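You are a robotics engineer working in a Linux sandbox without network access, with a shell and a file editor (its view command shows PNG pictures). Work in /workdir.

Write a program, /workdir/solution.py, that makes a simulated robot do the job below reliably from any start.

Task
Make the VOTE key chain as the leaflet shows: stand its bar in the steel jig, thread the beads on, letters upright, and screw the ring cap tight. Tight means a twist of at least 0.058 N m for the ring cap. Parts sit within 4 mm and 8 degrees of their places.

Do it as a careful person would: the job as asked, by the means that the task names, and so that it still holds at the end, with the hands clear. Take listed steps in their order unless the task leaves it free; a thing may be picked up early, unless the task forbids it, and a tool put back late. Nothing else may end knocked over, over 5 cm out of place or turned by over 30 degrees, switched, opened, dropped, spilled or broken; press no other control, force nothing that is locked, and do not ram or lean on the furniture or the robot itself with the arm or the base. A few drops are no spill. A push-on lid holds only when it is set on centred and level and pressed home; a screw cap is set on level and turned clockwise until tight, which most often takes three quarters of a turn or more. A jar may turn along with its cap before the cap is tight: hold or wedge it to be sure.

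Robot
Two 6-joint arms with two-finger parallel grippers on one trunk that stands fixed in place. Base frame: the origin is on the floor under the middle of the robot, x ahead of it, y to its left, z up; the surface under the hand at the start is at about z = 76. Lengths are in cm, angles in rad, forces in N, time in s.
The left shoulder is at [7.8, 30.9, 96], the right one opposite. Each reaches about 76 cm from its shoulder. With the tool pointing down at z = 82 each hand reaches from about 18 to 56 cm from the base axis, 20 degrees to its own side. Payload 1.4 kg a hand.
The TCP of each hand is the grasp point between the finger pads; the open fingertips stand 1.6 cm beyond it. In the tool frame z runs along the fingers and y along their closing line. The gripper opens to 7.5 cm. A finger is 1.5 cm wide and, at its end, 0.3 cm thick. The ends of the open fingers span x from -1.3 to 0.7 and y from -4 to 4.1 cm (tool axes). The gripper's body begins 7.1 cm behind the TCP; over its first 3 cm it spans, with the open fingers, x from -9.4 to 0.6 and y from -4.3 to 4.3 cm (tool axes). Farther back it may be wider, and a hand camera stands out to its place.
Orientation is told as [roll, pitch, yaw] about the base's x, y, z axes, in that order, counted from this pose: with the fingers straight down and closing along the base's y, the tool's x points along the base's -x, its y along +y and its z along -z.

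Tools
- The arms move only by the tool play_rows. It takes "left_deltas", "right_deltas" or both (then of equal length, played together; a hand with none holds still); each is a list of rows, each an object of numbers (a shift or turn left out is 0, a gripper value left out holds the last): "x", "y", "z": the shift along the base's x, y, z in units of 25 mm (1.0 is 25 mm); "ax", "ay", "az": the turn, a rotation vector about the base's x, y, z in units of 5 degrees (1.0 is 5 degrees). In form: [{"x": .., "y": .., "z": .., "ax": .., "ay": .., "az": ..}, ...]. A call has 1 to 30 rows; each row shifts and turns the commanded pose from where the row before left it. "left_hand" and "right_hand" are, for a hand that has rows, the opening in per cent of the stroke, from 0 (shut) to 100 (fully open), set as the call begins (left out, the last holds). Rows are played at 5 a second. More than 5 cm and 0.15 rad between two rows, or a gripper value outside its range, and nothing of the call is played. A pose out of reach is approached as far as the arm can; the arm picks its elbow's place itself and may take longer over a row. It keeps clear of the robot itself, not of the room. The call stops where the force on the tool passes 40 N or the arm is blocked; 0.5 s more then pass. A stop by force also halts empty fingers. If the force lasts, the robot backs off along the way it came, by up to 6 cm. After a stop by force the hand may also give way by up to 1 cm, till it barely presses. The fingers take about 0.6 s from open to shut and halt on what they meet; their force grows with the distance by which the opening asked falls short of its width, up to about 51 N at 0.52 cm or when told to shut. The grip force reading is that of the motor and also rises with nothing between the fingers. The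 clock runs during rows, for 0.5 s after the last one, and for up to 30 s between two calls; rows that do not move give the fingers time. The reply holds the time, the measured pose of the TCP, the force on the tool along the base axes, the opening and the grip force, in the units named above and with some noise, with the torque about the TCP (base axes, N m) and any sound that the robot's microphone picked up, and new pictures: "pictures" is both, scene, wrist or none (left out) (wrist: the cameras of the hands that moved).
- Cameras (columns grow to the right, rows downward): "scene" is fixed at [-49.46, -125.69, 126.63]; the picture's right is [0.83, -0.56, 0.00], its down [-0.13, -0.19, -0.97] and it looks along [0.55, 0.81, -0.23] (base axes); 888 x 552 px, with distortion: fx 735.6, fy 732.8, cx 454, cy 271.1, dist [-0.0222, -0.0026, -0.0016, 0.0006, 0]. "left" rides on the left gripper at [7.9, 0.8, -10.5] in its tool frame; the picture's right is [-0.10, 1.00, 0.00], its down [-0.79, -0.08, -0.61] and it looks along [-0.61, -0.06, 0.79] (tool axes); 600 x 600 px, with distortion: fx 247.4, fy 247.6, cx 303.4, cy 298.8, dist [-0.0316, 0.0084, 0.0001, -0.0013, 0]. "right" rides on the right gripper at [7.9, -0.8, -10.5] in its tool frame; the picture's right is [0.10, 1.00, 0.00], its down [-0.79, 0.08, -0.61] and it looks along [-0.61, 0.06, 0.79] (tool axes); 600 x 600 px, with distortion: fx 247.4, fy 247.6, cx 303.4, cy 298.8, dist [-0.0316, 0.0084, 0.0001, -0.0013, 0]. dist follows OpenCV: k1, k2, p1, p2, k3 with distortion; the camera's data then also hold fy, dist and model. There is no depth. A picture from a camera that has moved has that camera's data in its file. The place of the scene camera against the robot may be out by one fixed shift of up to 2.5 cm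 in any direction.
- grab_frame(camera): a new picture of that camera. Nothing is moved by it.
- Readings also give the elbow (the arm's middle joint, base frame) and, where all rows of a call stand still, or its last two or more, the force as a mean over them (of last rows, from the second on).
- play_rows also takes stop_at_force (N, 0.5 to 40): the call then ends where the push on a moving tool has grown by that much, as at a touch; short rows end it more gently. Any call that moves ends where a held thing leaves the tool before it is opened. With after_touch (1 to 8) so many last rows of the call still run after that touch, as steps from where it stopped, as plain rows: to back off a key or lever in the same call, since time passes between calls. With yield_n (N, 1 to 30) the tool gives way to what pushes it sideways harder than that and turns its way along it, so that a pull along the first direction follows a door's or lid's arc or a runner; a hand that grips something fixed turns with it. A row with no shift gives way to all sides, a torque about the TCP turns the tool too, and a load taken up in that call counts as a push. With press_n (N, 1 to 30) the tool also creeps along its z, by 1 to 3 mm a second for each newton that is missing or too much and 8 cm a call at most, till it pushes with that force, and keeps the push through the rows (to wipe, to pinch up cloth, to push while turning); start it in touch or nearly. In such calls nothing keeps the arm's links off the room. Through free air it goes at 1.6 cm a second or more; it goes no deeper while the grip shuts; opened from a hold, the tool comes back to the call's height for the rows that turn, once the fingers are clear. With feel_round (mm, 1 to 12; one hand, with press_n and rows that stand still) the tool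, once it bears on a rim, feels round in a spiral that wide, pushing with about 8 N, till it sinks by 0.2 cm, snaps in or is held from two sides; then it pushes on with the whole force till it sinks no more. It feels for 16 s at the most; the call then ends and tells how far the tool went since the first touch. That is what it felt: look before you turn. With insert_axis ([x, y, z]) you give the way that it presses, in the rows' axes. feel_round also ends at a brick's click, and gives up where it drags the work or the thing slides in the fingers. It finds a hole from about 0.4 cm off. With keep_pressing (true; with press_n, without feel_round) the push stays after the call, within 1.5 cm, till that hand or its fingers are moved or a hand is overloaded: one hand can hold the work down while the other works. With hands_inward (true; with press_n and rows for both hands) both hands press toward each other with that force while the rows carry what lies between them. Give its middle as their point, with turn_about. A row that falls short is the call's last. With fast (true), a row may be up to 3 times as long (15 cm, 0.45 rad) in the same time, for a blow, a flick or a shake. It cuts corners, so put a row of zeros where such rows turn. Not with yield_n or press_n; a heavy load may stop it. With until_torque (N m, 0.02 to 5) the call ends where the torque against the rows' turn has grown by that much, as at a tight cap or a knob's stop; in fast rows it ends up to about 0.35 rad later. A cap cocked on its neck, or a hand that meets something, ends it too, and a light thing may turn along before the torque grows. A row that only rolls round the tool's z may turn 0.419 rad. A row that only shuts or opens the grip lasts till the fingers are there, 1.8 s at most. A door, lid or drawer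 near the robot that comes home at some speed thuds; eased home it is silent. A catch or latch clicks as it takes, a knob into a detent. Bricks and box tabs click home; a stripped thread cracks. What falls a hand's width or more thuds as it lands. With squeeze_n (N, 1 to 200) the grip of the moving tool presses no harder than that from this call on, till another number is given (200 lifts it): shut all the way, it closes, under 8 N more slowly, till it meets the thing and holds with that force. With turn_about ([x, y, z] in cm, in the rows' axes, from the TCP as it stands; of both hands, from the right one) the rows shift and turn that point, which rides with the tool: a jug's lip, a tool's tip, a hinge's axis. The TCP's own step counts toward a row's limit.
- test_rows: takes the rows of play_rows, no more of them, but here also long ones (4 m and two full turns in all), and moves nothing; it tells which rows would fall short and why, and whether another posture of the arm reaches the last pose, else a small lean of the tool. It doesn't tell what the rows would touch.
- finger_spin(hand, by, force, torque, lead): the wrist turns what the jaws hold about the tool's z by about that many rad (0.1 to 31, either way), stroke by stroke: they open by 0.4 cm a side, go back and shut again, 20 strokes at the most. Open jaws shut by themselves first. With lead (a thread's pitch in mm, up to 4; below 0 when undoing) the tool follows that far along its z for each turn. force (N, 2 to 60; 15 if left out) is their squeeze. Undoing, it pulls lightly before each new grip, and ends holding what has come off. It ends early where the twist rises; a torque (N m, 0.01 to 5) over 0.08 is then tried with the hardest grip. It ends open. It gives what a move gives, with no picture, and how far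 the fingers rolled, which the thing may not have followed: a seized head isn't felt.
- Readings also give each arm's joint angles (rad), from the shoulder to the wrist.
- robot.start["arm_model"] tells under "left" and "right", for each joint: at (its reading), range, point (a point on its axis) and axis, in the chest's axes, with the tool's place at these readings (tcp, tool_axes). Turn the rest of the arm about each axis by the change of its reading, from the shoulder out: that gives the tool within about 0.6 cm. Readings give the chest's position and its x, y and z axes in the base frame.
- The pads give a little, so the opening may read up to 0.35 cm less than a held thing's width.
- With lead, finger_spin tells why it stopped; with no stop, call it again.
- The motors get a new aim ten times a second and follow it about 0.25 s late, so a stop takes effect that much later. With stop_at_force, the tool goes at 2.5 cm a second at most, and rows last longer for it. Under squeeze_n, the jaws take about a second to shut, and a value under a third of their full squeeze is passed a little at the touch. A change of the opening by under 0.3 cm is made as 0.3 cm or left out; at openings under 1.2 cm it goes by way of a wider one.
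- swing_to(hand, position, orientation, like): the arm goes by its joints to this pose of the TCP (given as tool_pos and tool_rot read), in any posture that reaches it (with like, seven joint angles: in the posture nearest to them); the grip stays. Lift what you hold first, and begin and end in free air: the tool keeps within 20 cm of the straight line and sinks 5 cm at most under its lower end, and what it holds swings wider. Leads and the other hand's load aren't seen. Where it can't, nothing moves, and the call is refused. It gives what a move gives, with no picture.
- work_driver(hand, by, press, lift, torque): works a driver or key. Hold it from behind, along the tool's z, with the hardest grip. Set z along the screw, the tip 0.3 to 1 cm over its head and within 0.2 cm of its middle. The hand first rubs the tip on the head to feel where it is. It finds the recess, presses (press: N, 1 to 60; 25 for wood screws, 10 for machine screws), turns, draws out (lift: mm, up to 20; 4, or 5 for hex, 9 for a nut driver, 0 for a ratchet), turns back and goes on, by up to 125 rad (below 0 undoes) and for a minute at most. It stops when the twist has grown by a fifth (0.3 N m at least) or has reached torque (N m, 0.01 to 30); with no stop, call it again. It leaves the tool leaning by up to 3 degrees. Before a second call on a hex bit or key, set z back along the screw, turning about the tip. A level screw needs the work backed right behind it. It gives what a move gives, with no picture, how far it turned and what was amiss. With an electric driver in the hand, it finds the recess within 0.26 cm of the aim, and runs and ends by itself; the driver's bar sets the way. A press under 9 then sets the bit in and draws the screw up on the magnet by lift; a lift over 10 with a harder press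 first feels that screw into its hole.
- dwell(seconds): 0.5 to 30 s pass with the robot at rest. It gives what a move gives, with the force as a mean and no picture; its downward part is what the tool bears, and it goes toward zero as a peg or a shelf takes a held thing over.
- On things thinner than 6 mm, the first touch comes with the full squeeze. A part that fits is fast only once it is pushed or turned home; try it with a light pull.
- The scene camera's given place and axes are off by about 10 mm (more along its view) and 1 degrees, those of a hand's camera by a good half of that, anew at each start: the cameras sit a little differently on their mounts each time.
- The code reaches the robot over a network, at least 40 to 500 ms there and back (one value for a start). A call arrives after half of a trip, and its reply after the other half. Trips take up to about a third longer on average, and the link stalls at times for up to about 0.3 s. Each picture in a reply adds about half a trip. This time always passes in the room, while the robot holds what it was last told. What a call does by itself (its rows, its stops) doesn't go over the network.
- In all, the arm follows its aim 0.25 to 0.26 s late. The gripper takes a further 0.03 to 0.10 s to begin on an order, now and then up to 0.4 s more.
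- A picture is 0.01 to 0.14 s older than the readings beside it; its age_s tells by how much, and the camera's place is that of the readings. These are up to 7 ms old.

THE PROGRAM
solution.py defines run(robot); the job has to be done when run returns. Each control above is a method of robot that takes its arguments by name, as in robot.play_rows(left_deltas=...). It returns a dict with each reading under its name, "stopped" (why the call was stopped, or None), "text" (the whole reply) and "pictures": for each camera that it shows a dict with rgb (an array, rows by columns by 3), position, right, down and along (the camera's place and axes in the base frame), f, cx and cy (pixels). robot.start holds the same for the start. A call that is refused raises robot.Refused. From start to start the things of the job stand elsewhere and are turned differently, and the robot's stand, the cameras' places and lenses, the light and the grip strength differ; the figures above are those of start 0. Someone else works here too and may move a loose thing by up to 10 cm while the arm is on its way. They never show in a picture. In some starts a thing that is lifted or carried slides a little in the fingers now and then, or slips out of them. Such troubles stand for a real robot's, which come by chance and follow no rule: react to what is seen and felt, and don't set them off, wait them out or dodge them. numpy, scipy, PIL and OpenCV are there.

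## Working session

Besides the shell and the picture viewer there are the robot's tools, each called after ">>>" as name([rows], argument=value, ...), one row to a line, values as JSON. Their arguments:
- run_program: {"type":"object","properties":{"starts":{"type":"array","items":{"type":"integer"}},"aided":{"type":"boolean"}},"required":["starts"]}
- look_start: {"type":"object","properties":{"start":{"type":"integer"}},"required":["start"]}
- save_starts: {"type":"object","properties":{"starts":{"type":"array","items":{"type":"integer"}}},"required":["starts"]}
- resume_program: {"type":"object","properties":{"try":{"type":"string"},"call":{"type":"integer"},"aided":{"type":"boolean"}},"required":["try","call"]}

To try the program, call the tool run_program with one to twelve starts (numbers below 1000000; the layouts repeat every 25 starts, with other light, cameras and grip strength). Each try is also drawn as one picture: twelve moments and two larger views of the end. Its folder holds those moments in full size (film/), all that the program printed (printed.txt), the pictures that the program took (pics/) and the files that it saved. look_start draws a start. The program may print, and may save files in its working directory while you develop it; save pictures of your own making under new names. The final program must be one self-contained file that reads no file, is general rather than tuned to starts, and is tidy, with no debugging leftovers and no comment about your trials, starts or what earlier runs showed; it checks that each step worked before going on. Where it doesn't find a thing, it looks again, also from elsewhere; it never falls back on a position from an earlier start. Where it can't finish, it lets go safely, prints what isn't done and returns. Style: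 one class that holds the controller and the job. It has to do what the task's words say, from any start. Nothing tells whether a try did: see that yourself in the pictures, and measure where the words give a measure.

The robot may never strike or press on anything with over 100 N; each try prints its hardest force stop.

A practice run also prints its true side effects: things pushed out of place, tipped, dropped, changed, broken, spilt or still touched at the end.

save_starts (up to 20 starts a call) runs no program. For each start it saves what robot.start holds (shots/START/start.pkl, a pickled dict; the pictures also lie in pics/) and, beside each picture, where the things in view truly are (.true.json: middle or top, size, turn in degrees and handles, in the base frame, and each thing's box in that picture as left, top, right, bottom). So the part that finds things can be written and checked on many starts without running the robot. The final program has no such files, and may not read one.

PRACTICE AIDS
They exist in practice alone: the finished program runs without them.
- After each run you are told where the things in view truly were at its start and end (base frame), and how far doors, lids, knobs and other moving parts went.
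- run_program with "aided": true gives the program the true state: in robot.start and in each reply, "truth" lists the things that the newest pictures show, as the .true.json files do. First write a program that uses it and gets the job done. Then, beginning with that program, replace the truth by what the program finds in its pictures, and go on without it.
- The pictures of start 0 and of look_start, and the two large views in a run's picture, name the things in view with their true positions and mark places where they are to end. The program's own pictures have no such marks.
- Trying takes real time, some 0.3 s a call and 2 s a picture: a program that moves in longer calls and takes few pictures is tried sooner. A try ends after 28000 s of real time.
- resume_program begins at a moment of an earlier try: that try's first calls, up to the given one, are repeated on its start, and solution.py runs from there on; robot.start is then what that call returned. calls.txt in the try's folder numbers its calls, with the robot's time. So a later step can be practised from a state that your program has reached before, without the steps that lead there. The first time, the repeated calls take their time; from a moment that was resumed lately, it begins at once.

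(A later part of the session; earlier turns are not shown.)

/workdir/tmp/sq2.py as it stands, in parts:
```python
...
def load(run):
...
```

View /workdir/tmp/a.jpg

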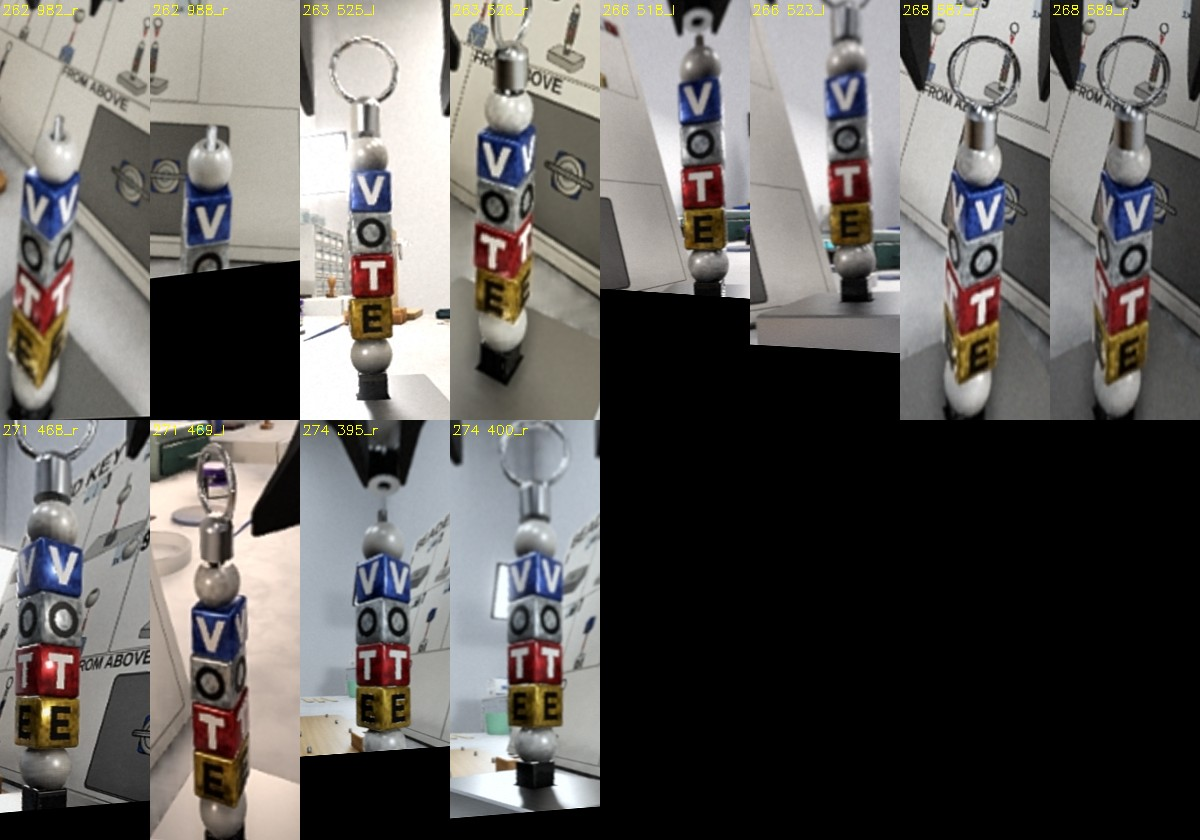

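View /workdir/runs/063_start262/film.png

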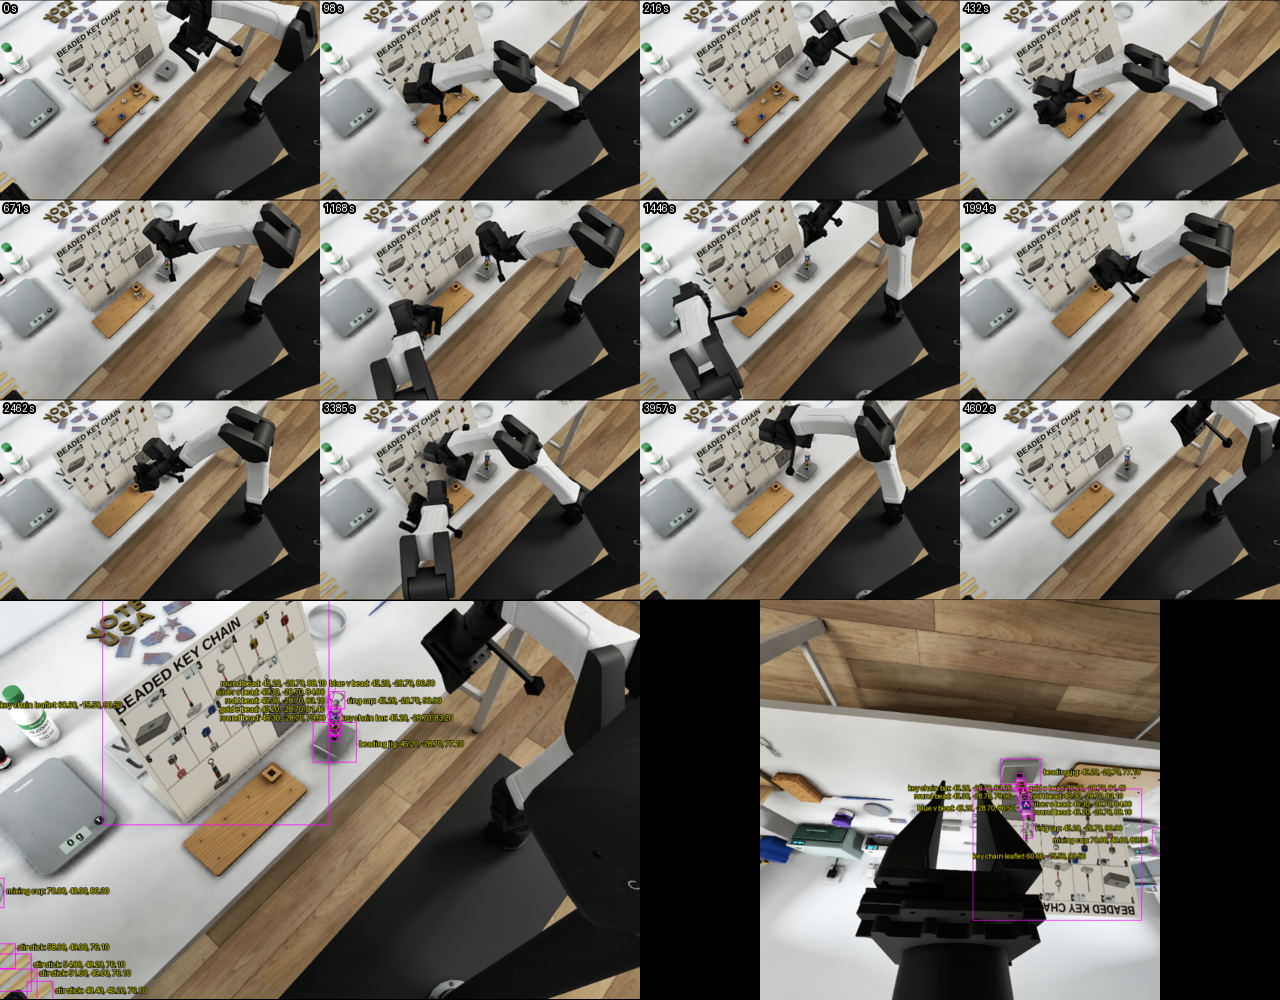

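```bash
cd /workdir; head -c 600 runs/063_start262/calls.txt; echo; grep -n -i -E "left the tool|stopped" runs/063_start262/calls.txt | cut -c1-260 | head -20; cat dev/pv.py; sed -n 1640,1830p solution.py
```

```text
1 1.6 s play_rows
2 1.6 s grab_frame
3 1.7 s grab_frame
4 4.3 s play_rows
5 4.4 s grab_frame
6 4.5 s grab_frame
7 7.5 s play_rows
8 7.5 s grab_frame
9 7.6 s grab_frame
10 9.4 s play_rows
11 9.5 s grab_frame
12 9.6 s grab_frame
13 11.4 s play_rows
14 11.5 s grab_frame
15 11.6 s grab_frame
16 14.6 s play_rows
17 14.6 s grab_frame
18 14.7 s grab_frame
19 18.1 s play_rows
20 18.2 s grab_frame
21 18.3 s grab_frame
22 34.6 s play_rows
23 34.7 s grab_frame
24 37.8 s play_rows
25 37.9 s grab_frame
26 39.5 s play_rows
27 39.5 s grab_frame
28 42.8 s play_rows
29 42.9 s grab_frame
30 45.7 s play_rows
31 
# pv.py RUN pic.. [-f] [-x x y z half]: program pictures (upright) -> tmp/a.jpg ; -x: crop round a world point
import sys,glob,json,cv2,numpy as np
run=sys.argv[1]; args=sys.argv[2:]; P=None
if '-x' in args:
    k=args.index('-x'); P=np.array(args[k+1:k+4],float); half=float(args[k+4]); args=args[:k]
full='-f' in args; ims=[]
for c in [a for a in args if a[0]!='-']:
    f=glob.glob('/workdir/runs/%s/pics/%03d_*.png'%(run,int(c)))[0]; im=cv2.imread(f); j=json.load(open(f[:-4]+'.json'))
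    if P is not None:
        Y=np.array([j['right'],j['down'],j['along']])@(P-j['position']); u,v=j['cx']+j['f']*Y[0]/Y[2],j['cy']+j['f']*Y[1]/Y[2]; r=half*j['f']/Y[2]; s=2*r/400
        im=cv2.warpAffine(im,np.array([[s,0,u-r],[0,s,v-r]]),(400,400),flags=cv2.INTER_CUBIC|cv2.WARP_INVERSE_MAP)
    elif not full: im=cv2.resize(im[160:400,180:420],(400,400),interpolation=cv2.INTER_CUBIC)
    im=np.ascontiguousarray(im[::-1,::-1]); cv2.putText(im,f.split('/')[-1][:-4],(5,18),0,0.6,(0,200,255),2); ims.append(im)
n=2 if full else 3
while len(ims)%n and len(ims)>n: ims.append(ims[0]*0)
cv2.imwrite('/workdir/tmp/a.jpg',np.vstack([np.hstack(ims[i:i+n]) for i in range(0,len(ims),n)]))
        gaps = np.array([clearance(place[None] + UP, 0.0, boxes[2:5] + boxes[5 + len(PEGS):], 7.0) for place in places])
        if not any(free := gaps > need + 0.1):
            return []
        places, gaps = np.array(places)[free], gaps[free]
        far = {hand: np.abs(norm(places[:, :2] - shoulder(hand)[:2], axis=1) - 35) for hand in HANDS}
        near = norm(places - self.parts[name][:3, 3], axis=1)
        costs = (far["right"] + 0.1 * near, far["left"] + 0.3 * near, np.maximum(*far.values()), far["right"] + near)
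        return [places[k] for k in {int(np.argmin(cost - 1.5 * gaps + 4 * self.whim(name, len(gaps)))) for cost in costs}]

    def whim(self, name, count=None):
        """A random cost that makes the choices differ after troubles with a part."""
        return self.random.uniform(0.0, 1.5 * min(self.setbacks[name], 3), count)

    def first_holds(self, name):
        """The hold that a hand has on a part or else the holds in which it can be taken, with their costs and grasps."""
        held = {(hand, load.grasp.key): (0.0, load.grasp) for hand, load in self.load.items() if load and load.name == name}
        keys = holds_of(name, [hand for hand in HANDS if self.load[hand] is None])
        return held or self.holds_at(name, self.parts[name], keys, self.obstacles([name]), hover_for(name), False)

    def plan(self, name, goals, top, keys, watched=False):
        """The next move that brings a part down from the height top to a goal (pose, cost) in one of these holds, or None.

        It names a hand, its grasp, where to take the part and whether that is the goal or a rest on the way.
        """
        boxes, first, onward, known = self.obstacles([name]), self.first_holds(name), {}, {}
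        for T, extra in goals:
            holds = self.holds_at(name, T, keys, boxes, top - T[2, 3], watched=watched)
            for key, (cost, option) in holds.items():
                if (cost := cost + extra + self.whim(name)) < onward.get(key, (np.inf,))[0]:
                    onward[key] = (cost, T, option, True)

        def best(holds):
            return min([(cost + onward[key][0], key) for key, (cost, _) in holds.items() if key in onward],
                       default=(np.inf, None))

        for useful, enough in ((set(first) | set(onward), 7.5), (holds_of(name), 18.0)):
            if not first or best(first)[0] < enough:
                break
            rests = [shifted(T, spot) for spot in self.spots(name) for T in rests_for(kind_of(name))]
            rests = [(T, self.holds_at(name, T, useful, boxes, hover_for(name), True, known)) for T in rests]
            for T, holds in rests * 3:
                rest_cost = best(holds)[0] + 3.0
                for key, (cost, option) in holds.items():
                    if cost + rest_cost < onward.get(key, (np.inf,))[0]:
                        onward[key] = (cost + rest_cost, T, option, False)
        if (key := best(first)[1]) is None:
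            return None
        (_, T, there, final), here = onward[key], first[key][1]
        return Record(key=key, grasp=here, to=pose(T[:3, :3] @ there.T[:3, :3] @ here.T[:3, :3].T, T[:3, 3]), final=final)

    def plan_aside(self, name):
        """The move that takes a part to some free place: to a pose that it rests in or, at need, tilted as it is."""
        rests = [(T, 0.0) for T in rests_for(kind_of(name))]
        for R in (rz(yaw) @ self.parts[name][:3, :3] for yaw in YAWS[::2]):
            corners = corners_of(name) @ R.T
            rests.append((pose(R, -np.r_[corners[:, :2].mean(0), corners[:, 2].min()]), 12.0))
        goals = [(shifted(T, spot + rise * UP), extra + 10 * rise)
                 for spot in self.spots(name) for T, extra in rests for rise in (0.0, 0.4, 0.8)]
        if (step := self.plan(name, goals, TABLE + 5.0, set(self.first_holds(name)))) is None:
            self.misses.append(body_of(name, self.parts[name]))
            raise RuntimeError("no way to take the %s" % name)
        step.final = False
        return step

    # ------------------------------------------------------------ taking and leaving parts

    def holds(self, hand):
        """Whether the fingers stand as wide as their load is."""
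        width = self.load[hand].grasp.width
        return max(width - 0.45, 0.3 * width) < self.width(hand) < width + 0.3

    def held_pose(self, hand):
        return self.tool(hand) @ self.load[hand].T

    def carrying(self, hand, T):
        """The tool's pose that has the held part at T."""
        return T @ inv(self.load[hand].T)

    def see_load(self, hand, strict=True):
        """Corrects the held part's place in the hand, where it may have slid, by a new view; gives that view."""
        load, held, view = self.load[hand], self.held_pose(hand), self.snap(hand)
        right, down, _ = sight_axes(view, apply(held, load.grasp.point))
        shift, score = track(model_of(load.name), view, held, np.array([0.25 * right, 0.8 * down]), 0.05)
        if not self.holds(hand) or (strict and score < 0.18):
            raise RuntimeError("the %s isn't in the fingers as it should be" % load.name)
        self.parts[load.name] = shifted(held, shift * (score >= 0.18))
        load.T = inv(self.tool(hand)) @ self.parts[load.name]
        return view

    def close_in(self, name, hand, goal):
        """Comes down round a part under the eye of the hand's camera; False where it is gone or something is in the way."""
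        if not self.confirm(name, hand, 0.7):
            return False
        # The way down runs along the fingers' faces, so that neither brushes a part that leans.
        up = unit(UP - goal[2, 1] * goal[:3, 1])
        self.slide(hand, shifted(goal, 2.0 * up), step=0.7)
        if not self.confirm(name, hand):
            return False
        for again in (False, True, True):
            self.lower(hand, goal, 0.6 if again else 1.6, 0.4, again, up)
            self.confirm(name, hand, 0.25)
            off = between(self.tool(hand), goal)[3:]
            if norm(off) > 0.7 or (norm(off * [1.0, 1.0, 0.6]) < 0.16 and abs(off @ goal[:3, 1]) < 0.09):
                break
        return norm(off * [1.0, 1.0, 0.7]) < 0.4

    def take_hold(self, name, hand, option, hover, squeeze):
        """Goes to that height over a part, comes down and shuts the fingers on it."""
        # For a hold on the cap or the bar with their very tips, the fingers have to go right down to what it lies on.
        by_tips = name not in BEADS and apply(inv(option.T), option.point)[2] > 1.3
        goal = shifted(self.parts[name] @ option.T, -0.12 * by_tips * UP)
        self.travel(hand, shifted(goal, hover * UP), option.opening)
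        if self.close_in(name, hand, goal):
            # On a thin thing the first touch comes with the full squeeze, so there the fingers first stop just short.
            self.grip(hand, 0.65 * (option.width < 0.6), squeeze_n=TOUCH)
            self.grip(hand, 0.0, squeeze_n=squeeze)
            T = pose(option.T[:3, :3].T, (inv(self.tool(hand)) @ self.parts[name])[:3, 3])
            self.load[hand] = Record(name=name, grasp=option, seated=False, T=shifted(T, [0.0, -apply(T, option.point)[1], 0.0]))
            if self.holds(hand):
                return
            self.load[hand] = None
            self.misses.append(body_of(name, self.parts[name]))
            self.grip(hand, max(option.opening, self.width(hand) + 0.6))
        self.slide(hand, shifted(goal, hover * UP))
        raise RuntimeError("the %s could not be taken where it was" % name)

    def pick(self, name, hand, option):
        self.take_hold(name, hand, option, hover_for(name), LIGHT if option.key[0] == "rim" else SQUEEZE)
        self.slide(hand, shifted(self.tool(hand), 3.0 * UP))
        self.see_load(hand)

    def let_go(self, hand, T):
        """Opens the fingers, leaving their load at T, and draws them off."""
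        load, width = self.load[hand], max(self.load[hand].grasp.width, self.width(hand))
        self.parts[load.name], self.load[hand] = T, None
        if "ring" in load.grasp.key[0]:
            self.grip(hand, load.grasp.opening)
            over = shifted(self.tool(hand), RING_HOVER * UP)
            inward = unit((shoulder(hand) - over[:3, 3]) * [1, 1, 0])
            self.slide(hand, shifted(over, 0.7 * inward * (self.slack(hand, over) < 0.06)))
        else:
            # Fingers that leave the cap on the bar have to clear its ring as well.
            past_ring = (2 * RING + 1.5) * (load.name == "cap" and load.seated)
            self.grip(hand, max(width + min(load.grasp.opening - load.grasp.width, 0.9), past_ring))
            self.withdraw(hand)

    def put_down(self, hand, T):
        """Lowers the held part to T, or as near as the fingertips let it come, and lets go."""
        self.travel(hand, shifted(self.carrying(hand, T), 3.0 * UP))
        self.slide(hand, shifted(self.carrying(hand, T), 1.5 * UP))
        self.see_load(hand, False)
        floor = clearance(*hand_balls(hand, self.carrying(hand, T), self.width(hand)), self.obstacles()[:2], 0.0)
        self.lower(hand, shifted(self.carrying(hand, T), -floor * UP), 1.2)
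        self.let_go(hand, T)

    def set_aside(self, hand):
        self.put_down(hand, self.plan_aside(self.load[hand].name).to)

    def fetch(self, name, goals, top, hands=HANDS[:1]):
        """Gets a part into a hand, held so that it can come down onto one of the goals; tells the hand and the goal."""
        for _ in range(6):
            if name not in self.parts:
                raise RuntimeError("the %s is not to be found" % name)
            self.attempt = (name, None)
            step = self.plan(name, goals, top, holds_of(name, hands, ("holes", "rim")), True) or self.plan_aside(name)
            hand, self.attempt = step.key[0], (name, step.key)
            if self.load[hand] is None:
                self.pick(name, hand, step.grasp)
            if step.final:
                return hand, step.to
            self.put_down(hand, step.to)
            self.find_again(name)
        raise RuntimeError("the %s could not be turned the right way" % name)

    # ------------------------------------------------------------ working at the jig

    def post_observer(self, hand, target, working):
        """Stands the other hand where it sees target slantwise from beyond this one's fingers, clear of these poses."""
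        def dislike(sight):
            return 2.5 * abs(abs(wrap(heading(sight) - own)) - rad(128)) + 0.8 * abs(dip(sight) - rad(20))

        own, other = heading(target - (working[0] @ self.eye(hand))[:3, 3]), OTHER[hand]
        balls = [thinned(*self.balls(hand, T, 3.0)) for T in working] + [self.other_balls(other)]
        T = self.viewpoint(other, target, 15.0, dislike, tuple(map(np.concatenate, zip(*balls))))[1]
        way = None if T is None else self.route(other, T, self.width(other))
        if way is None or self.play({other: self.joint_path(other, way)}):
            self.park(other)
            return False
        return True

    def mark_shift(self, view, hand, mark, *within):
```

```bash
cd /workdir; sed -n 1830,2134p solution.py
```

```text
    def mark_shift(self, view, hand, mark, *within):
        """The shift that makes a view show a mark in its place, past the load of this hand, or None."""
        return misplacement(masked(view, apply(self.held_pose(hand), corners_of(self.load[hand].name))), mark, *within)

    def sight_load(self, hand, mark, watched):
        """Finds out where the held part truly is against a mark: by the hand's own camera, and how far off by the other."""
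        own, load, other = self.see_load(hand), self.load[hand], OTHER[hand]
        self.bias[other] = np.zeros(3)
        across = self.mark_shift(side := self.snap(other), hand, mark, 0.9, 0.3) if watched else None
        if (shift := self.mark_shift(own, hand, mark, 0.6, 0.6, 0.19 if across is None else 0.08)) is None:
            raise RuntimeError("the jig is no longer where it was")
        self.bias[hand] = self.bias[hand] + shift
        if across is not None:
            self.bias[other] = across
            self.located(side)
            if load.name == "bar":
                self.judge_swing(hand, side)
            else:
                side.clear = np.ones_like(side.clear)
            self.judge_distance(hand, sight_axes(own, apply(self.held_pose(hand), load.grasp.point))[2], side)

    def judge_swing(self, hand, side):
        """Finds out by a view from the side whether the held bar has swung or slid between the fingers."""
        def seen(turn):
            T = tool @ pad @ pose(ry(turn)) @ inv(pad) @ load.T
            shift, score = track(model_of("bar"), side, T, np.array([0.4 * sight_axes(side, T[:3, 3])[0], 1.5 * T[:3, 2]]))
            return Record(score=score, turn=turn, slid=shift @ T[:3, 2], T=T)

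        load, tool = self.load[hand], self.tool(hand)
        pad, side.clear = pose(p=apply(inv(load.grasp.T), load.grasp.point)), cv2.erode(side.clear, None, iterations=2)
        rough = best_first(map(seen, rad(np.arange(-36, 37, 3))))[0]
        find = best_first(map(seen, rough.turn + rad(np.arange(-2, 3))))[0]
        if find.score > 0.4 and (abs(find.turn) > rad(2.5) or abs(find.slid) > 0.45):
            load.T = inv(tool) @ shifted(find.T, find.slid * find.T[:3, 2])

    def judge_distance(self, hand, away, side):
        """Finds out by a view from the side how far the held part is off along away, its own camera's line of sight."""
        load, earlier = self.load[hand], away * (away @ self.bias[hand])
        held, model = shifted(self.held_pose(hand), -earlier), model_of(load.name)
        right, down, _ = sight_axes(side, apply(held, load.grasp.point))
        shift, score = track(functools.partial(past_finger, model, load.T, self.width(hand)), side, held,
                             np.array([0.7 * away, 0.4 * down]), 0.04)
        if score > 0.31 and abs(away @ right) > 0.3:
            self.bias[hand] = self.bias[hand] - earlier + 0.8 * away * (shift @ right) / (away @ right)

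    def pushes_aside(self, hand, mark, watched):
        """Whether the held bead has pushed the bar aside, as a round one does that misses it."""
        for eye in [hand] + [OTHER[hand]] * watched:
            shift = self.mark_shift(view := self.snap(eye), hand, mark, 1.2, 0.3)
            if shift is not None and abs(shift @ sight_axes(view, apply(mark.T, mark.point))[0]) > 0.32:
                return True
        return False

    def sidesteps(self, hand, mouth):
        """The pose mouth and, as far as the held part and the hand's room allow, that pose turned a little either way."""
        def has_room(T):
            gap = self.room(hand, T, self.width(hand), self.obstacles()[:5], self.other_balls(hand))
            return gap > 0.3 and min(self.slack(hand, T), self.slack(hand, shifted(T, APPROACH * UP))) > 0.03

        turned = [pose(rz(rad(turn)) @ mouth[:3, :3], mouth[:3, 3]) for turn in (9, -9) if self.load[hand].name != "bar"]
        return [mouth] + [T for T in turned if has_room(self.carrying(hand, T))]

    def feed(self, hand, mouth, end, mark, push, least, within):
        """Lines the held part up over mouth, its pose where it meets its mate, and gets it in by least or more."""
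        name, over = self.load[hand].name, shifted(mouth, APPROACH * UP)
        self.travel(hand, self.carrying(hand, over))
        sight = apply(mark.T, mark.point) - (self.carrying(hand, mouth) @ self.eye(hand))[:3, 3]
        gap = np.clip(0.45 + 0.9 * np.tan(dip(sight)), 0.7, 0.7 if name == "bar" else 1.3)
        working = [self.carrying(hand, T) for T in (mouth, over, end)]
        watched = self.post_observer(hand, apply(mark.T, mark.point) + UP, working)
        # The hand's own camera can't tell near from far, and an edge in the background may mislead it,
        # so later tries look from a little aside and aim a little short and a little beyond.
        for beyond, mouth in zip((0.0, 0.0, -2.2, 2.2), itertools.cycle(self.sidesteps(hand, mouth))):
            aside, over = beyond * within * unit(sight * [1, 1, 0]), shifted(mouth, APPROACH * UP)
            standing = shifted(mouth, aside + gap * UP)
            self.slide(hand, self.carrying(hand, over), self.carrying(hand, standing), step=0.4)
            for _ in range(4):
                self.sight_load(hand, mark, watched)
                off = between(self.held_pose(hand), standing)
                if norm(off[3:5]) < within and abs(off[5]) < 0.35 and norm(off[:3]) < rad(2):
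                    break
                self.lower(hand, self.carrying(hand, standing))
            self.lower(hand, self.carrying(hand, shifted(mouth, aside - push * UP)), push + gap - 0.1, 0.2)
            sunk = self.held_pose(hand)[2, 3] < mouth[2, 3] - least
            if sunk and not (kind_of(name) == "round" and self.pushes_aside(hand, mark, watched)):
                self.placed, self.load[hand].seated = len(self.mounted) + 1, True
                return watched
        self.slide(hand, self.carrying(hand, over))
        raise RuntimeError("the %s won't go into place" % name)

    def seat(self, name, T):
        """The pose of a part in its place on the jig, turned about the bar as it is at T."""
        R = rz(heading(T[:3, 0])) @ CUBE_SIDES[int(T[2, 2] < 0)]
        if name == "bar":
            jig = self.parts["jig"]
            R = rz(-wrap(heading(T[:3, 0]) - heading(jig[:3, 0]), np.pi / 2)) @ R
            return pose(R, apply(jig, -SOCKET_DEPTH * UP))
        depth = min(PITCH * self.turned / (2 * np.pi), THREAD) * (name == "cap")
        return pose(R, apply(self.parts["bar"], (seat_height(name) - depth) * UP))

    def leave(self, hand, watched):
        """Lets the held part go into its seat and checks that it is there."""
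        name = self.load[hand].name
        self.let_go(hand, self.seat(name, self.held_pose(hand)))
        if not self.check_seated(name, [self.snap(eye) for eye in [hand] + [OTHER[hand]] * watched]):
            raise RuntimeError("the %s is not to be seen in its place" % name)

    def check_seated(self, name, views, least=0.25):
        """Counts a part as mounted if these views, or else new ones, show it in its seat, and notes its turn there."""
        seat = self.seat(name, self.parts.get(name, self.parts["jig"]))
        model = functools.partial(bar_model, SOCKET_DEPTH) if name == "bar" else model_of(name)
        turns = {"cube": np.arange(-30, 46, 15), "cap": np.arange(-75, 91, 15)}.get(kind_of(name), [0])
        for look in range(2):
            if look or len(views) < 2:
                views = self.inspect(seat[:3, 3] + 2.0 * UP * (name == "bar"), 3, reach=14.0, slope=rad(30), apart=1.0)
            if len(views) > 1:
                options = best_of(model, views, seat[:3, 3], [seat[:3, :3] @ rz(rad(turn)) for turn in turns],
                                  grid_of(0.15, 0.15), 0.12, 2, reach=14.0 if name == "bar" else 5.0)
                T, score = best_fit(model, views, options, sway=(0.01, 0.01, 0.12, 0.12, 0.12, 0.15), trust=0.03)
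                if score > least and norm(T[:3, 3] - seat[:3, 3]) < 0.5:
                    self.parts[name] = self.seat(name, T)
                    self.placed = ORDER.index(name) + 1
                    self.mounted = ORDER[:self.placed]
                    return True
        return False

    def bar_tip(self):
        """The bar's tip as a mark to line parts up with."""
        bar, near = self.parts["bar"], [name for name in self.mounted[1:] if seat_height(name) > BAR_LENGTH - 5.0]
        beads = [(model_of(name), inv(bar) @ self.parts[name]) for name in near]
        covered = max([BAR_LENGTH - 5.0] + [seat_height(name) + half_height(name) for name in near])
        return Record(model=functools.partial(stack_model, beads, covered), T=bar, point=BAR_LENGTH * UP)

    # ------------------------------------------------------------ the steps of the job

    def stand_bar(self):
        jig = self.parts["jig"]
        goals = [(jig @ pose(rz(yaw), -SOCKET_DEPTH * UP), 0.0) for yaw in YAWS[::6]]
        hand, end = self.fetch("bar", goals, jig[2, 3] + APPROACH)
        socket = Record(model=jig_model, T=jig, point=np.zeros(3))
        watched = self.feed(hand, shifted(end, SOCKET_DEPTH * UP), end, socket, SOCKET_DEPTH, SOCKET_DEPTH - 0.5, 0.07)
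        self.leave(hand, watched)

    def thread(self, name):
        """Leads a bead down the bar, letter upright and square with the jig, as far as the hand has room."""
        bar, lowest, mouth = self.parts["bar"], seat_height(name) + 0.25, BAR_LENGTH + half_height(name)
        sides = CUBE_SIDES[:1] if name in ("V", "T", "E") else CUBE_SIDES[:2]
        turns = [rz(yaw + AHEAD) @ side for side in sides for yaw in (YAWS[::6] if name in LETTERS else YAWS)]
        drops = [drop for drop in (0.0, 1.5, 3.0) if drop == 0 or lowest + drop < mouth - 4.0]
        goals = [(bar @ pose(R, (lowest + drop) * UP), drop * (1.0 if name in LETTERS else 0.6)) for R in turns for drop in drops]
        hand, end = self.fetch(name, goals, bar[2, 3] + mouth + APPROACH)
        watched = self.feed(hand, pose(end[:3, :3], apply(bar, mouth * UP)), end, self.bar_tip(), 1.1, 0.6, 0.14)
        self.play({hand: self.line_path(hand, [self.carrying(hand, end)], 0.4)}, stop_at_force=20.0)
        self.leave(hand, watched)

    def turn_cube(self, name, by):
        """Turns a cube about the bar, where the hand can get at it; shutting the fingers does the first ten degrees."""
        T, boxes = self.parts[name], self.obstacles([name])
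        taken, turned = (pose(rz(turn) @ T[:3, :3], T[:3, 3]) for turn in (np.clip(by, -rad(10), rad(10)), by))
        hover = self.parts["bar"][2, 3] + BAR_LENGTH + APPROACH - T[2, 3]
        holds = self.holds_at(name, taken, holds_of(name, ["right"]), boxes, hover)
        for _, option in sorted(holds.values(), key=lambda hold: hold[0])[:4]:
            if (self.effort("right", turned @ option.T, option.opening, boxes, hover) is not None
                    and self.try_travel("right", shifted(taken @ option.T, hover * UP), option.opening)):
                self.parts[name] = taken
                self.take_hold(name, "right", option, hover, LIGHT)
                self.load["right"].seated = True
                self.slide("right", self.carrying("right", shifted(turned, 0.1 * UP)))
                return self.let_go("right", turned)
        self.turns_left[name] = 0

    def square_up(self, names):
        """Turns these cubes square with the jig, from the top down, for as long as new views show one askew."""
        square = heading(self.parts["jig"][:3, 0]) + AHEAD
        while names := [name for name in names if name in LETTERS and self.turns_left[name]]:
            middle, askew = np.mean([self.parts[name][:3, 3] for name in names], axis=0), []
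            views = self.inspect(middle, 3, slope=rad(25), apart=0.4, corner=square + np.pi / 4)
            for name in names:
                T = self.parts[name]
                R = rz(turn_seen(functools.partial(sides_model, name), views, T)) @ T[:3, :3]
                self.parts[name] = pose(R, T[:3, 3])
                if abs(skew := wrap(heading(R[:, 0]) - square, np.pi / 2)) > rad(3.0):
                    askew.append((name, skew))
            if not askew:
                return
            name, skew = askew[-1]
            self.turns_left[name] -= 1
            self.turn_cube(name, -skew)

    def set_cap(self):
        """Sets the cap on the bar's tip, where it rests by itself."""
        bar, self.turned = self.parts["bar"], 0.0
        goals = [(bar @ pose(rz(yaw), (BAR_LENGTH - 0.35) * UP), 0.0) for yaw in YAWS]
        hand, end = self.fetch("cap", goals, bar[2, 3] + BAR_LENGTH + APPROACH, HANDS)
        mouth = pose(end[:3, :3], apply(bar, BAR_LENGTH * UP))
        self.leave(hand, self.feed(hand, mouth, end, self.bar_tip(), CAP_MOUTH + 0.15, 0.32, 0.09))

    def longest_stroke(self):
        """The grasp on the ring from which the right hand turns the cap best, and by how many degrees."""
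        cap, boxes, found = self.parts["cap"], self.obstacles(["cap"]), []
        for option in grasps_for("cap"):
            if "ring" in option.key[0] and (cost := self.effort("right", cap @ option.T, option.opening, boxes, RING_HOVER)):
                def reaches(turn):
                    T = cap @ pose(rz(-rad(turn))) @ option.T
                    return (min(self.slack("right", T), self.slack("right", shifted(T, RING_HOVER * UP))) > 0.03
                            and self.room("right", T, option.opening, boxes) > 0.8)

                most = 180 if option.key[0] == "ring flat" else 90
                arc = max(itertools.takewhile(reaches, range(0, most + 1, 10)), default=0)
                found.append((arc - 5 * cost + 0.2 * most, arc, option))
        _, arc, option = max(found, key=lambda stroke: stroke[0] if stroke[1] >= 20 else -np.inf, default=(0, 0, None))
        if arc < 20:
            raise RuntimeError("the cap can't be turned where the jig stands")
        return option, arc

    def twist(self, cap, start, end):
        """Turns the held cap clockwise from start to end degrees beyond that pose; tells where the torque stopped it."""
        stops = [self.carrying("right", cap @ pose(rz(-rad(turn)), -0.2 * UP)) for turn in np.arange(end, start + 3, -6)[::-1]]
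        why = self.play({"right": self.line_path("right", stops, 0.5)}, until_torque=TWIST)
        if why and "torque" not in why:
            raise RuntimeError("a turn was cut short: %s" % why)
        return np.degrees(wrap(-heading((inv(cap) @ self.held_pose("right"))[:3, 0]) - np.pi / 2)) + 90 if why else None

    def screw_cap(self):
        """Screws the cap down stroke by stroke until it refuses to turn on; early in the thread it has to do so thrice."""
        self.park("left")
        refusals = 0
        for _ in range(40):
            option, arc = self.longest_stroke()
            cap = self.parts["cap"]
            self.attempt = ("cap", ("right", option.key))
            self.take_hold("cap", "right", option, RING_HOVER, FIRM)
            self.load["right"].T, self.load["right"].seated = inv(option.T), True
            stop = self.twist(cap, 0, arc)
            if stop is not None and stop < arc - 30:
                again = self.twist(cap, stop, arc)
                refusals += again is not None and again < stop + 25
                stop = again
            turn, refusals = (rad(arc), 0) if stop is None else (rad(stop), refusals)
            self.turned += turn
            self.tight = refusals >= (1 if PITCH * self.turned / (2 * np.pi) > 0.75 * THREAD else 3)
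            self.let_go("right", self.seat("cap", cap @ pose(rz(-turn))))
            if self.tight:
                return
        raise RuntimeError("the cap doesn't get tight")

    # ------------------------------------------------------------ the whole job

    def work(self):
        self.survey()
        for hand, load in self.load.items():
            # A part that a trouble has left in the fingers is taken anew; the bar, which topples easily, only after several.
            if load is not None and (load.name != "bar" or self.setbacks["bar"] > 1) and self.tried(lambda: self.set_aside(hand)):
                self.find_again(load.name)
        for name in ORDER[len(self.mounted):]:
            self.square_up(self.mounted if name == "cap" else self.mounted[-1:])
            if name == "bar":
                self.stand_bar()
            elif name == "cap":
                self.set_cap()
            else:
                self.thread(name)
        self.screw_cap()

    def recover(self):
        """After a trouble, lets go of what is on the jig or lost, and gets both hands into free air."""
        self.setbacks.update([self.attempt, self.attempt[0]])
        self.attempt, self.mounted = (None, None), self.mounted[:len(ORDER) - 1]
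        for hand, load in self.load.items():
            if load is not None and load.seated:
                self.let_go(hand, self.seat(load.name, self.held_pose(hand)))
            elif load is not None and not self.holds(hand):
                self.load[hand] = None
                del self.parts[load.name]
        for hand in HANDS * (self.leaflet is not None):
            if self.room(hand, self.tool(hand), self.width(hand), self.obstacles()) < 1.5:
                self.withdraw(hand)

    def stand_clear(self):
        for hand in HANDS * (self.leaflet is not None):
            if self.load[hand] is not None:
                self.tried(lambda: self.set_aside(hand))
            self.park(hand)

    def tried(self, step):
        """Whether a step ran to its end."""
        try:
            step()
        except Exception as trouble:
            print("Trouble: %s." % trouble)
            return False
        return True

    def run(self):
        for _ in range(12):
            if self.tried(self.work):
                break
            self.tried(self.recover)
        self.tried(self.stand_clear)
        left = ["put on the " + name for name in ORDER[len(self.mounted):]] + ["tighten the cap"] * (not self.tight)
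        print("Not done: %s." % ", ".join(left) if left else "The key chain is made and its cap is tight.")


def run(robot):
    KeyChainJob(robot).run()
```

```bash
cd /workdir; cat > dev/timeline.py <<'E'
# timeline.py RUN t0 t1: program pictures with time and camera place
import sys,glob,json,re
run=sys.argv[1]; t0,t1=map(float,sys.argv[2:4])
fs=sorted(glob.glob('runs/%s/pics/*.json'%run),key=lambda f:int(f.split('/')[-1].split('_')[0]))
print(json.load(open(fs[5])).keys())
calls=[l.split() for l in open('runs/%s/calls.txt'%run)]
grabs=[(int(c[0]),float(c[1])) for c in calls if c[3]=='grab_frame']
fs=[f for f in fs if not f.split('/')[-1].startswith('000')]
print(len(grabs),len(fs))
for (n,t),f in zip(grabs,fs):
    if t0<=t<=t1:
        j=json.load(open(f)); print(n,t,f.split('/')[-1][:-5],[round(x) for x in j['position']],[round(x,1) for x in j['along']])
E
./py dev/timeline.py 063_start262 1000 1330 | cut -c1-100
```

```text
dict_keys(['position', 'right', 'down', 'along', 'f', 'cx', 'cy', 'fy', 'dist', 'model', 'age_s'])
1039 1039
532 1001.4 579_left [50, 18, 85] [-0.0, -1.0, -0.1]
534 1004.9 581_left [42, 15, 85] [0.7, -0.7, -0.1]
536 1008.6 583_right [34, -29, 95] [1.0, 0.0, -0.1]
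538 1012.4 585_right [42, -17, 96] [0.3, -1.0, -0.1]
540 1018.3 587_right [42, -40, 96] [0.2, 1.0, -0.1]
542 1019.8 589_right [42, -40, 96] [0.2, 1.0, -0.1]
544 1023.7 591_right [33, -29, 95] [1.0, 0.0, -0.1]
546 1027.6 593_right [42, -17, 95] [0.3, -1.0, -0.1]
548 1030.2 595_left [40, 27, 93] [0.5, -0.7, -0.5]
550 1033.7 597_left [36, 13, 93] [0.8, 0.3, -0.6]
552 1038.9 599_left [52, 32, 90] [-0.3, -0.9, -0.3]
554 1041.0 601_left [49, 20, 92] [-0.3, -0.8, -0.5]
556 1044.8 603_left [36, 13, 94] [0.8, -0.2, -0.6]
558 1048.1 605_left [41, 0, 93] [0.4, 0.7, -0.5]
560 1050.7 608_left [39, -7, 93] [0.5, 0.7, -0.5]
562 1054.1 610_left [36, 7, 93] [0.8, -0.3, -0.6]
564 1058.7 612_left [51, 12, 93] [-0.4, -0.8, -0.5]
566 1061.2 614_left [49, 6, 93] [-0.3, -0.9, -0.3]
569 1068.2 617_left [36, 0, 92] [0.8, -0.5, -0.3]
572 1078.0 620_right [39, -14, 93] [0.6, 0.6, -0.6]
574 1079.7 622_right [40, -22, 93] [0.5, 0.6, -0.6]
576 1083.3 624_right [39, -7, 93] [0.6, -0.5, -0.5]
578 1089.7 626_right [51, -28, 89] [-0.4, 0.9, -0.3]
580 1094.5 628_right [36, -25, 93] [0.8, 0.1, -0.6]
582 1097.8 630_right [43, -13, 92] [0.4, -0.9, -0.3]
584 1100.5 632_right [31, -17, 85] [0.9, -0.4, 0.1]
586 1105.6 634_right [36, -32, 93] [0.8, -0.1, -0.6]
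588 1109.0 637_right [42, -44, 92] [0.3, 0.9, -0.3]
590 1116.2 639_right [48, -23, 92] [-0.1, -1.0, -0.3]
592 1133.1 641_right [45, -44, 85] [1.0, 0.3, -0.1]
594 1136.8 643_right [45, -35, 87] [0.9, -0.5, -0.1]
596 1142.6 645_right [48, -53, 87] [0.5, 0.9, -0.1]
598 1148.7 647_left [31, 9, 86] [1.0, -0.1, -0.1]
600 1152.0 649_left [36, -1, 85] [0.6, 0.8, -0.1]
602 1157.4 651_left [38, 17, 85] [0.4, -0.9, -0.1]
604 1162.2 653_right [39, -38, 90] [0.5, 0.9, 0.1]
606 1167.6 656_right [36, -23, 90] [0.9, -0.5, 0.1]
608 1169.4 658_right [38, -20, 90] [0.7, -0.7, 0.1]
610 1178.5 660_right [24, -30, 104] [0.8, -0.0, -0.6]
612 1181.6 662_left [23, 31, 104] [0.8, -0.1, -0.5]
614 1184.4 664_right [37, -33, 104] [0.3, 0.6, -0.7]
616 1187.1 666_left [38, 31, 104] [0.2, -0.7, -0.7]
618 1190.3 668_right [33, -29, 104] [0.6, -0.2, -0.8]
620 1192.7 670_left [30, 9, 101] [0.8, -0.4, -0.5]
622 1194.6 672_right [31, -17, 104] [0.7, 0.0, -0.7]
624 1196.4 674_left [31, 18, 104] [0.6, -0.2, -0.7]
626 1198.3 676_right [30, -7, 102] [0.8, 0.3, -0.5]
628 1200.3 678_left [33, 27, 104] [0.6, 0.2, -0.8]
630 1202.6 680_right [35, -4, 100] [0.3, 0.9, -0.4]
632 1205.8 682_left [23, 47, 98] [0.7, -0.6, -0.2]
634 1209.5 684_right [22, -15, 98] [0.9, -0.4, -0.2]
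636 1212.9 686_left [27, 14, 100] [0.8, 0.5, -0.3]
638 1219.5 688_left [40, 3, 89] [0.8, 0.4, -0.3]
640 1222.8 690_left [42, 14, 89] [0.6, -0.7, -0.3]
642 1224.5 692_left [36, 7, 89] [0.7, -0.7, -0.3]
644 1227.8 694_left [48, 10, 89] [-0.4, -0.9, -0.3]
646 1230.7 697_left [50, 6, 89] [0.0, -1.0, -0.3]
648 1234.2 699_left [39, 1, 87] [0.9, -0.4, -0.1]
650 1235.9 701_left [35, -6, 90] [0.9, -0.3, -0.3]
652 1240.0 703_left [44, 0, 89] [-0.1, -1.0, -0.3]
654 1242.4 705_left [48, -1, 87] [0.2, -1.0, -0.1]
656 1246.2 707_left [39, -9, 87] [0.9, -0.3, -0.1]
659 1254.3 710_right [41, 1, 86] [0.9, -0.5, -0.1]
661 1257.6 712_right [44, -10, 89] [0.7, 0.7, -0.3]
663 1259.2 714_right [36, -15, 89] [0.7, 0.7, -0.4]
665 1262.7 716_right [47, -18, 89] [-0.5, 0.8, -0.3]
667 1265.2 718_right [52, -20, 94] [-0.3, 0.8, -0.5]
669 1271.2 720_right [41, 0, 86] [0.6, -0.8, 0.1]
671 1274.0 722_right [33, -17, 83] [0.7, -0.7, 0.1]
673 1277.2 724_right [45, -12, 95] [0.0, -0.9, -0.5]
675 1280.1 726_right [42, -15, 92] [0.3, -0.9, 0.1]
677 1284.3 728_right [32, -25, 91] [1.0, -0.2, 0.1]
679 1288.0 730_right [35, -39, 91] [0.7, 0.7, 0.1]
681 1298.7 733_right [36, -37, 94] [0.7, 0.7, 0.1]
683 1302.2 735_right [35, -22, 94] [0.9, -0.5, 0.1]
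685 1305.3 737_right [46, -18, 97] [0.0, -1.0, -0.3]
```

```bash
cd /workdir; python3 - <<'E'
calls=[l.split() for l in open('runs/063_start262/calls.txt')]
# runs of play_rows without pictures => manipulation phases
prev=None;run=0
out=[]
for i,c in enumerate(calls):
    if c[3]=='play_rows': run+=1
    else:
        if run>=3: out.append((c[0],c[1],run))
        run=0
print(out)
E
./py dev/timeline.py 063_start262 1330 1640 | cut -c1-100 | awk 'NR>2' | head -70
```

```text
[('79', '158.3', 3), ('83', '167.8', 3), ('98', '188.1', 4), ('114', '231.4', 3), ('118', '243.4', 3), ('129', '257.1', 3), ('141', '278.0', 3), ('149', '290.1', 4), ('163', '311.7', 3), ('167', '326.9', 3), ('186', '348.9', 4), ('204', '382.3', 3), ('208', '394.6', 3), ('217', '406.0', 4), ('237', '439.2', 3), ('241', '451.0', 3), ('250', '462.0', 4), ('268', '489.0', 3), ('272', '500.7', 3), ('284', '513.1', 4), ('389', '715.5', 3), ('393', '726.9', 3), ('404', '737.3', 3), ('426', '776.9', 3), ('809', '1624.6', 3), ('1217', '2554.6', 3), ('2017', '4258.1', 3), ('2025', '4274.1', 4), ('2033', '4297.3', 3), ('2041', '4305.5', 3), ('2045', '4318.1', 3), ('2059', '4330.1', 3), ('2064', '4342.0', 3), ('2077', '4364.0', 6), ('2090', '4383.2', 6), ('2101', '4402.0', 6), ('2116', '4422.6', 6), ('2127', '4440.8', 6), ('2142', '4461.8', 6), ('2153', '4482.7', 6), ('2168', '4509.6', 6), ('2179', '4532.8', 6), ('2192', '4557.5', 6), ('2203', '4581.0', 6)]
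687 1336.9 739_right [48, -14, 87] [0.4, -0.9, -0.1]
689 1343.5 741_right [47, -34, 90] [0.4, 0.9, -0.3]
691 1347.7 743_right [41, -23, 94] [0.8, -0.1, -0.6]
693 1350.8 745_right [41, -25, 94] [0.8, -0.2, -0.6]
695 1354.8 747_right [49, -16, 87] [0.3, -0.9, -0.1]
698 1364.0 750_right [48, -40, 87] [0.2, 1.0, -0.1]
700 1370.8 753_right [39, -2, 89] [0.2, 0.9, -0.3]
702 1374.3 755_right [33, 8, 89] [0.9, 0.0, -0.3]
704 1377.6 757_right [33, 13, 83] [0.9, -0.5, 0.1]
706 1382.0 759_right [35, 12, 85] [0.9, -0.5, -0.1]
708 1385.2 761_right [34, 3, 85] [0.9, 0.5, -0.1]
710 1388.2 763_right [42, -3, 85] [-0.0, 1.0, -0.1]
712 1397.7 765_right [46, -47, 86] [0.8, 0.5, -0.1]
714 1401.5 767_right [44, -35, 87] [0.9, -0.5, -0.1]
716 1403.7 769_right [42, -42, 87] [1.0, 0.0, -0.1]
718 1410.2 771_right [42, -20, 85] [0.8, 0.5, -0.1]
720 1414.4 773_right [50, -25, 90] [-0.1, 0.9, -0.3]
722 1416.4 775_right [49, -21, 92] [0.1, 0.8, -0.6]
724 1421.0 777_right [42, -40, 95] [0.2, 1.0, -0.1]
726 1424.8 779_right [33, -29, 95] [1.0, 0.0, -0.1]
728 1428.9 781_right [42, -17, 96] [0.3, -1.0, -0.1]
730 1430.6 783_right [42, -17, 95] [0.3, -1.0, -0.1]
732 1434.5 785_right [33, -28, 95] [1.0, 0.0, -0.1]
734 1438.5 787_right [42, -41, 96] [0.2, 1.0, -0.1]
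736 1442.3 789_left [35, 19, 93] [0.8, -0.1, -0.6]
738 1445.7 792_left [43, 7, 93] [0.3, 0.8, -0.5]
740 1451.5 794_left [48, 29, 93] [-0.1, -0.8, -0.5]
742 1453.2 796_left [47, 21, 93] [-0.0, -0.8, -0.5]
744 1456.6 798_left [36, 13, 93] [0.8, -0.2, -0.6]
746 1460.0 800_left [41, 0, 93] [0.4, 0.7, -0.5]
748 1462.6 802_left [39, -7, 93] [0.5, 0.7, -0.5]
750 1466.0 804_left [36, 7, 93] [0.8, -0.3, -0.6]
752 1469.5 806_left [48, 13, 93] [-0.1, -0.8, -0.5]
754 1472.1 808_left [49, 6, 92] [-0.3, -0.9, -0.3]
756 1476.3 810_left [37, 0, 93] [0.7, -0.5, -0.5]
759 1484.4 813_right [44, -17, 93] [0.2, 0.8, -0.6]
761 1486.1 815_right [45, -25, 93] [0.1, 0.8, -0.6]
763 1489.2 817_right [36, -15, 93] [0.8, 0.1, -0.6]
765 1492.7 819_right [43, -4, 93] [0.3, -0.8, -0.5]
767 1494.5 821_right [41, -16, 92] [0.5, -0.7, -0.5]
769 1497.8 823_right [32, -26, 89] [0.9, 0.1, -0.4]
771 1499.7 825_right [40, -26, 95] [0.7, 0.3, -0.6]
773 1503.1 827_right [37, -38, 93] [0.7, 0.4, -0.6]
775 1507.4 829_right [43, -24, 93] [0.3, -0.8, -0.5]
777 1513.8 831_right [45, -48, 89] [0.1, 1.0, -0.3]
779 1532.8 834_right [49, -13, 85] [0.3, 1.0, -0.1]
781 1536.0 836_right [41, -6, 87] [1.0, 0.2, -0.1]
783 1538.8 838_right [43, 3, 87] [0.9, -0.5, -0.1]
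785 1544.3 840_right [40, 9, 85] [1.0, -0.1, -0.1]
787 1547.4 842_right [44, 0, 85] [0.6, 0.8, -0.1]
790 1558.0 845_left [47, 18, 85] [0.2, -1.0, -0.1]
792 1561.6 847_left [40, 18, 85] [0.2, -1.0, -0.1]
794 1564.6 849_left [32, 11, 85] [0.9, -0.4, -0.1]
796 1567.9 851_left [34, 1, 86] [0.8, 0.6, -0.1]
798 1573.3 853_right [36, -23, 90] [0.9, -0.5, 0.1]
800 1578.8 855_right [39, -38, 90] [0.5, 0.9, 0.1]
802 1580.7 857_right [37, -36, 90] [0.7, 0.7, 0.1]
805 1616.0 861_right [56, -24, 94] [-0.3, -0.4, -0.9]
809 1624.6 865_right [24, -30, 104] [0.8, -0.0, -0.6]
811 1627.5 867_left [23, 31, 104] [0.8, -0.1, -0.5]
813 1630.2 869_right [38, -33, 104] [0.3, 0.6, -0.7]
815 1633.0 871_left [39, 31, 103] [0.2, -0.7, -0.7]
817 1636.2 873_right [32, -29, 104] [0.6, -0.2, -0.8]
819 1638.5 875_left [30, 9, 101] [0.8, -0.4, -0.5]
```

```bash
cd /workdir; ./py dev/timeline.py 063_start262 770 900 | cut -c1-100 | awk 'NR>2' | head -30; sed -n 420,450p runs/063_start262/calls.txt | tr '\n' ';'
```

```text
422 771.4 464_right [32, -9, 82] [0.9, -0.2, -0.3]
426 776.9 468_right [33, -9, 85] [0.9, -0.3, -0.3]
429 785.6 471_right [24, -30, 104] [0.8, 0.0, -0.6]
431 787.4 474_left [23, 31, 104] [0.8, -0.1, -0.6]
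433 790.0 476_right [37, -33, 104] [0.3, 0.6, -0.7]
435 792.8 478_left [39, 31, 103] [0.2, -0.7, -0.6]
437 796.2 480_right [33, -29, 104] [0.6, -0.2, -0.8]
439 798.5 482_left [30, 9, 101] [0.8, -0.4, -0.5]
441 800.4 484_right [32, -17, 104] [0.7, 0.0, -0.7]
443 802.2 486_left [31, 18, 104] [0.6, -0.2, -0.7]
445 804.1 488_right [30, -7, 102] [0.8, 0.3, -0.6]
447 806.0 490_left [33, 27, 104] [0.6, 0.2, -0.8]
449 808.4 492_right [34, -4, 100] [0.3, 0.9, -0.4]
451 811.6 494_left [23, 48, 98] [0.7, -0.6, -0.2]
453 815.3 496_right [22, -15, 97] [0.9, -0.4, -0.2]
455 818.8 498_left [27, 14, 100] [0.8, 0.5, -0.3]
457 827.1 500_left [40, 3, 90] [0.8, 0.4, -0.3]
459 830.5 503_left [42, 14, 89] [0.6, -0.7, -0.3]
461 832.2 505_left [36, 7, 89] [0.7, -0.6, -0.3]
463 835.5 507_left [48, 10, 90] [-0.4, -0.9, -0.3]
465 838.3 509_left [50, 5, 89] [0.0, -1.0, -0.3]
467 842.0 511_left [39, 1, 87] [0.9, -0.4, -0.1]
469 843.6 513_left [35, -6, 89] [0.9, -0.3, -0.3]
471 847.8 515_left [44, 1, 89] [-0.1, -1.0, -0.3]
473 850.2 517_left [48, -1, 87] [0.2, -1.0, -0.1]
475 853.9 519_left [39, -9, 87] [0.9, -0.3, -0.1]
478 862.2 522_right [41, 2, 87] [0.9, -0.5, -0.1]
480 865.4 524_right [43, -10, 89] [0.7, 0.7, -0.3]
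482 867.0 526_right [36, -15, 89] [0.7, 0.7, -0.3]
484 870.3 528_right [47, -18, 89] [-0.5, 0.8, -0.3]
420 769.9 s grab_frame;421 771.4 s play_rows;422 771.4 s grab_frame;423 773.5 s play_rows;424 774.8 s play_rows;425 776.8 s play_rows;426 776.9 s grab_frame;427 783.3 s play_rows;428 785.6 s play_rows;429 785.6 s grab_frame;430 787.4 s play_rows;431 787.4 s grab_frame;432 790.0 s play_rows;433 790.0 s grab_frame;434 792.8 s play_rows;435 792.8 s grab_frame;436 796.1 s play_rows;437 796.2 s grab_frame;438 798.5 s play_rows;439 798.5 s grab_frame;440 800.4 s play_rows;441 800.4 s grab_frame;442 802.1 s play_rows;443 802.2 s grab_frame;444 804.1 s play_rows;445 804.1 s grab_frame;446 806.0 s play_rows;447 806.0 s grab_frame;448 808.3 s play_rows;449 808.4 s grab_frame;450 811.6 s play_rows;
```

```bash
cd /workdir; ./py dev/pv.py 063_start262 462 464 468 861; cp tmp/a.jpg tmp/b.jpg; python3 - <<'E'
import cv2,numpy as np,glob
fs=sorted(glob.glob('runs/063_start262/film/*.png'))
ims=[]
for f in fs[4:11]:
    im=cv2.imread(f); h,w=im.shape[:2]
    c=im[int(h*0.08):int(h*0.55),int(w*0.36):int(w*0.66)]
    c=cv2.resize(c,(320,312),interpolation=cv2.INTER_CUBIC); cv2.putText(c,f.split('/')[-1][:-4],(4,16),0,0.55,(0,0,255),2); ims.append(c)
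ims.append(ims[0]*0)
cv2.imwrite('tmp/a.jpg',np.vstack([np.hstack(ims[:4]),np.hstack(ims[4:])])); print(im.shape)
E
```

```text
(400, 640, 3)
```

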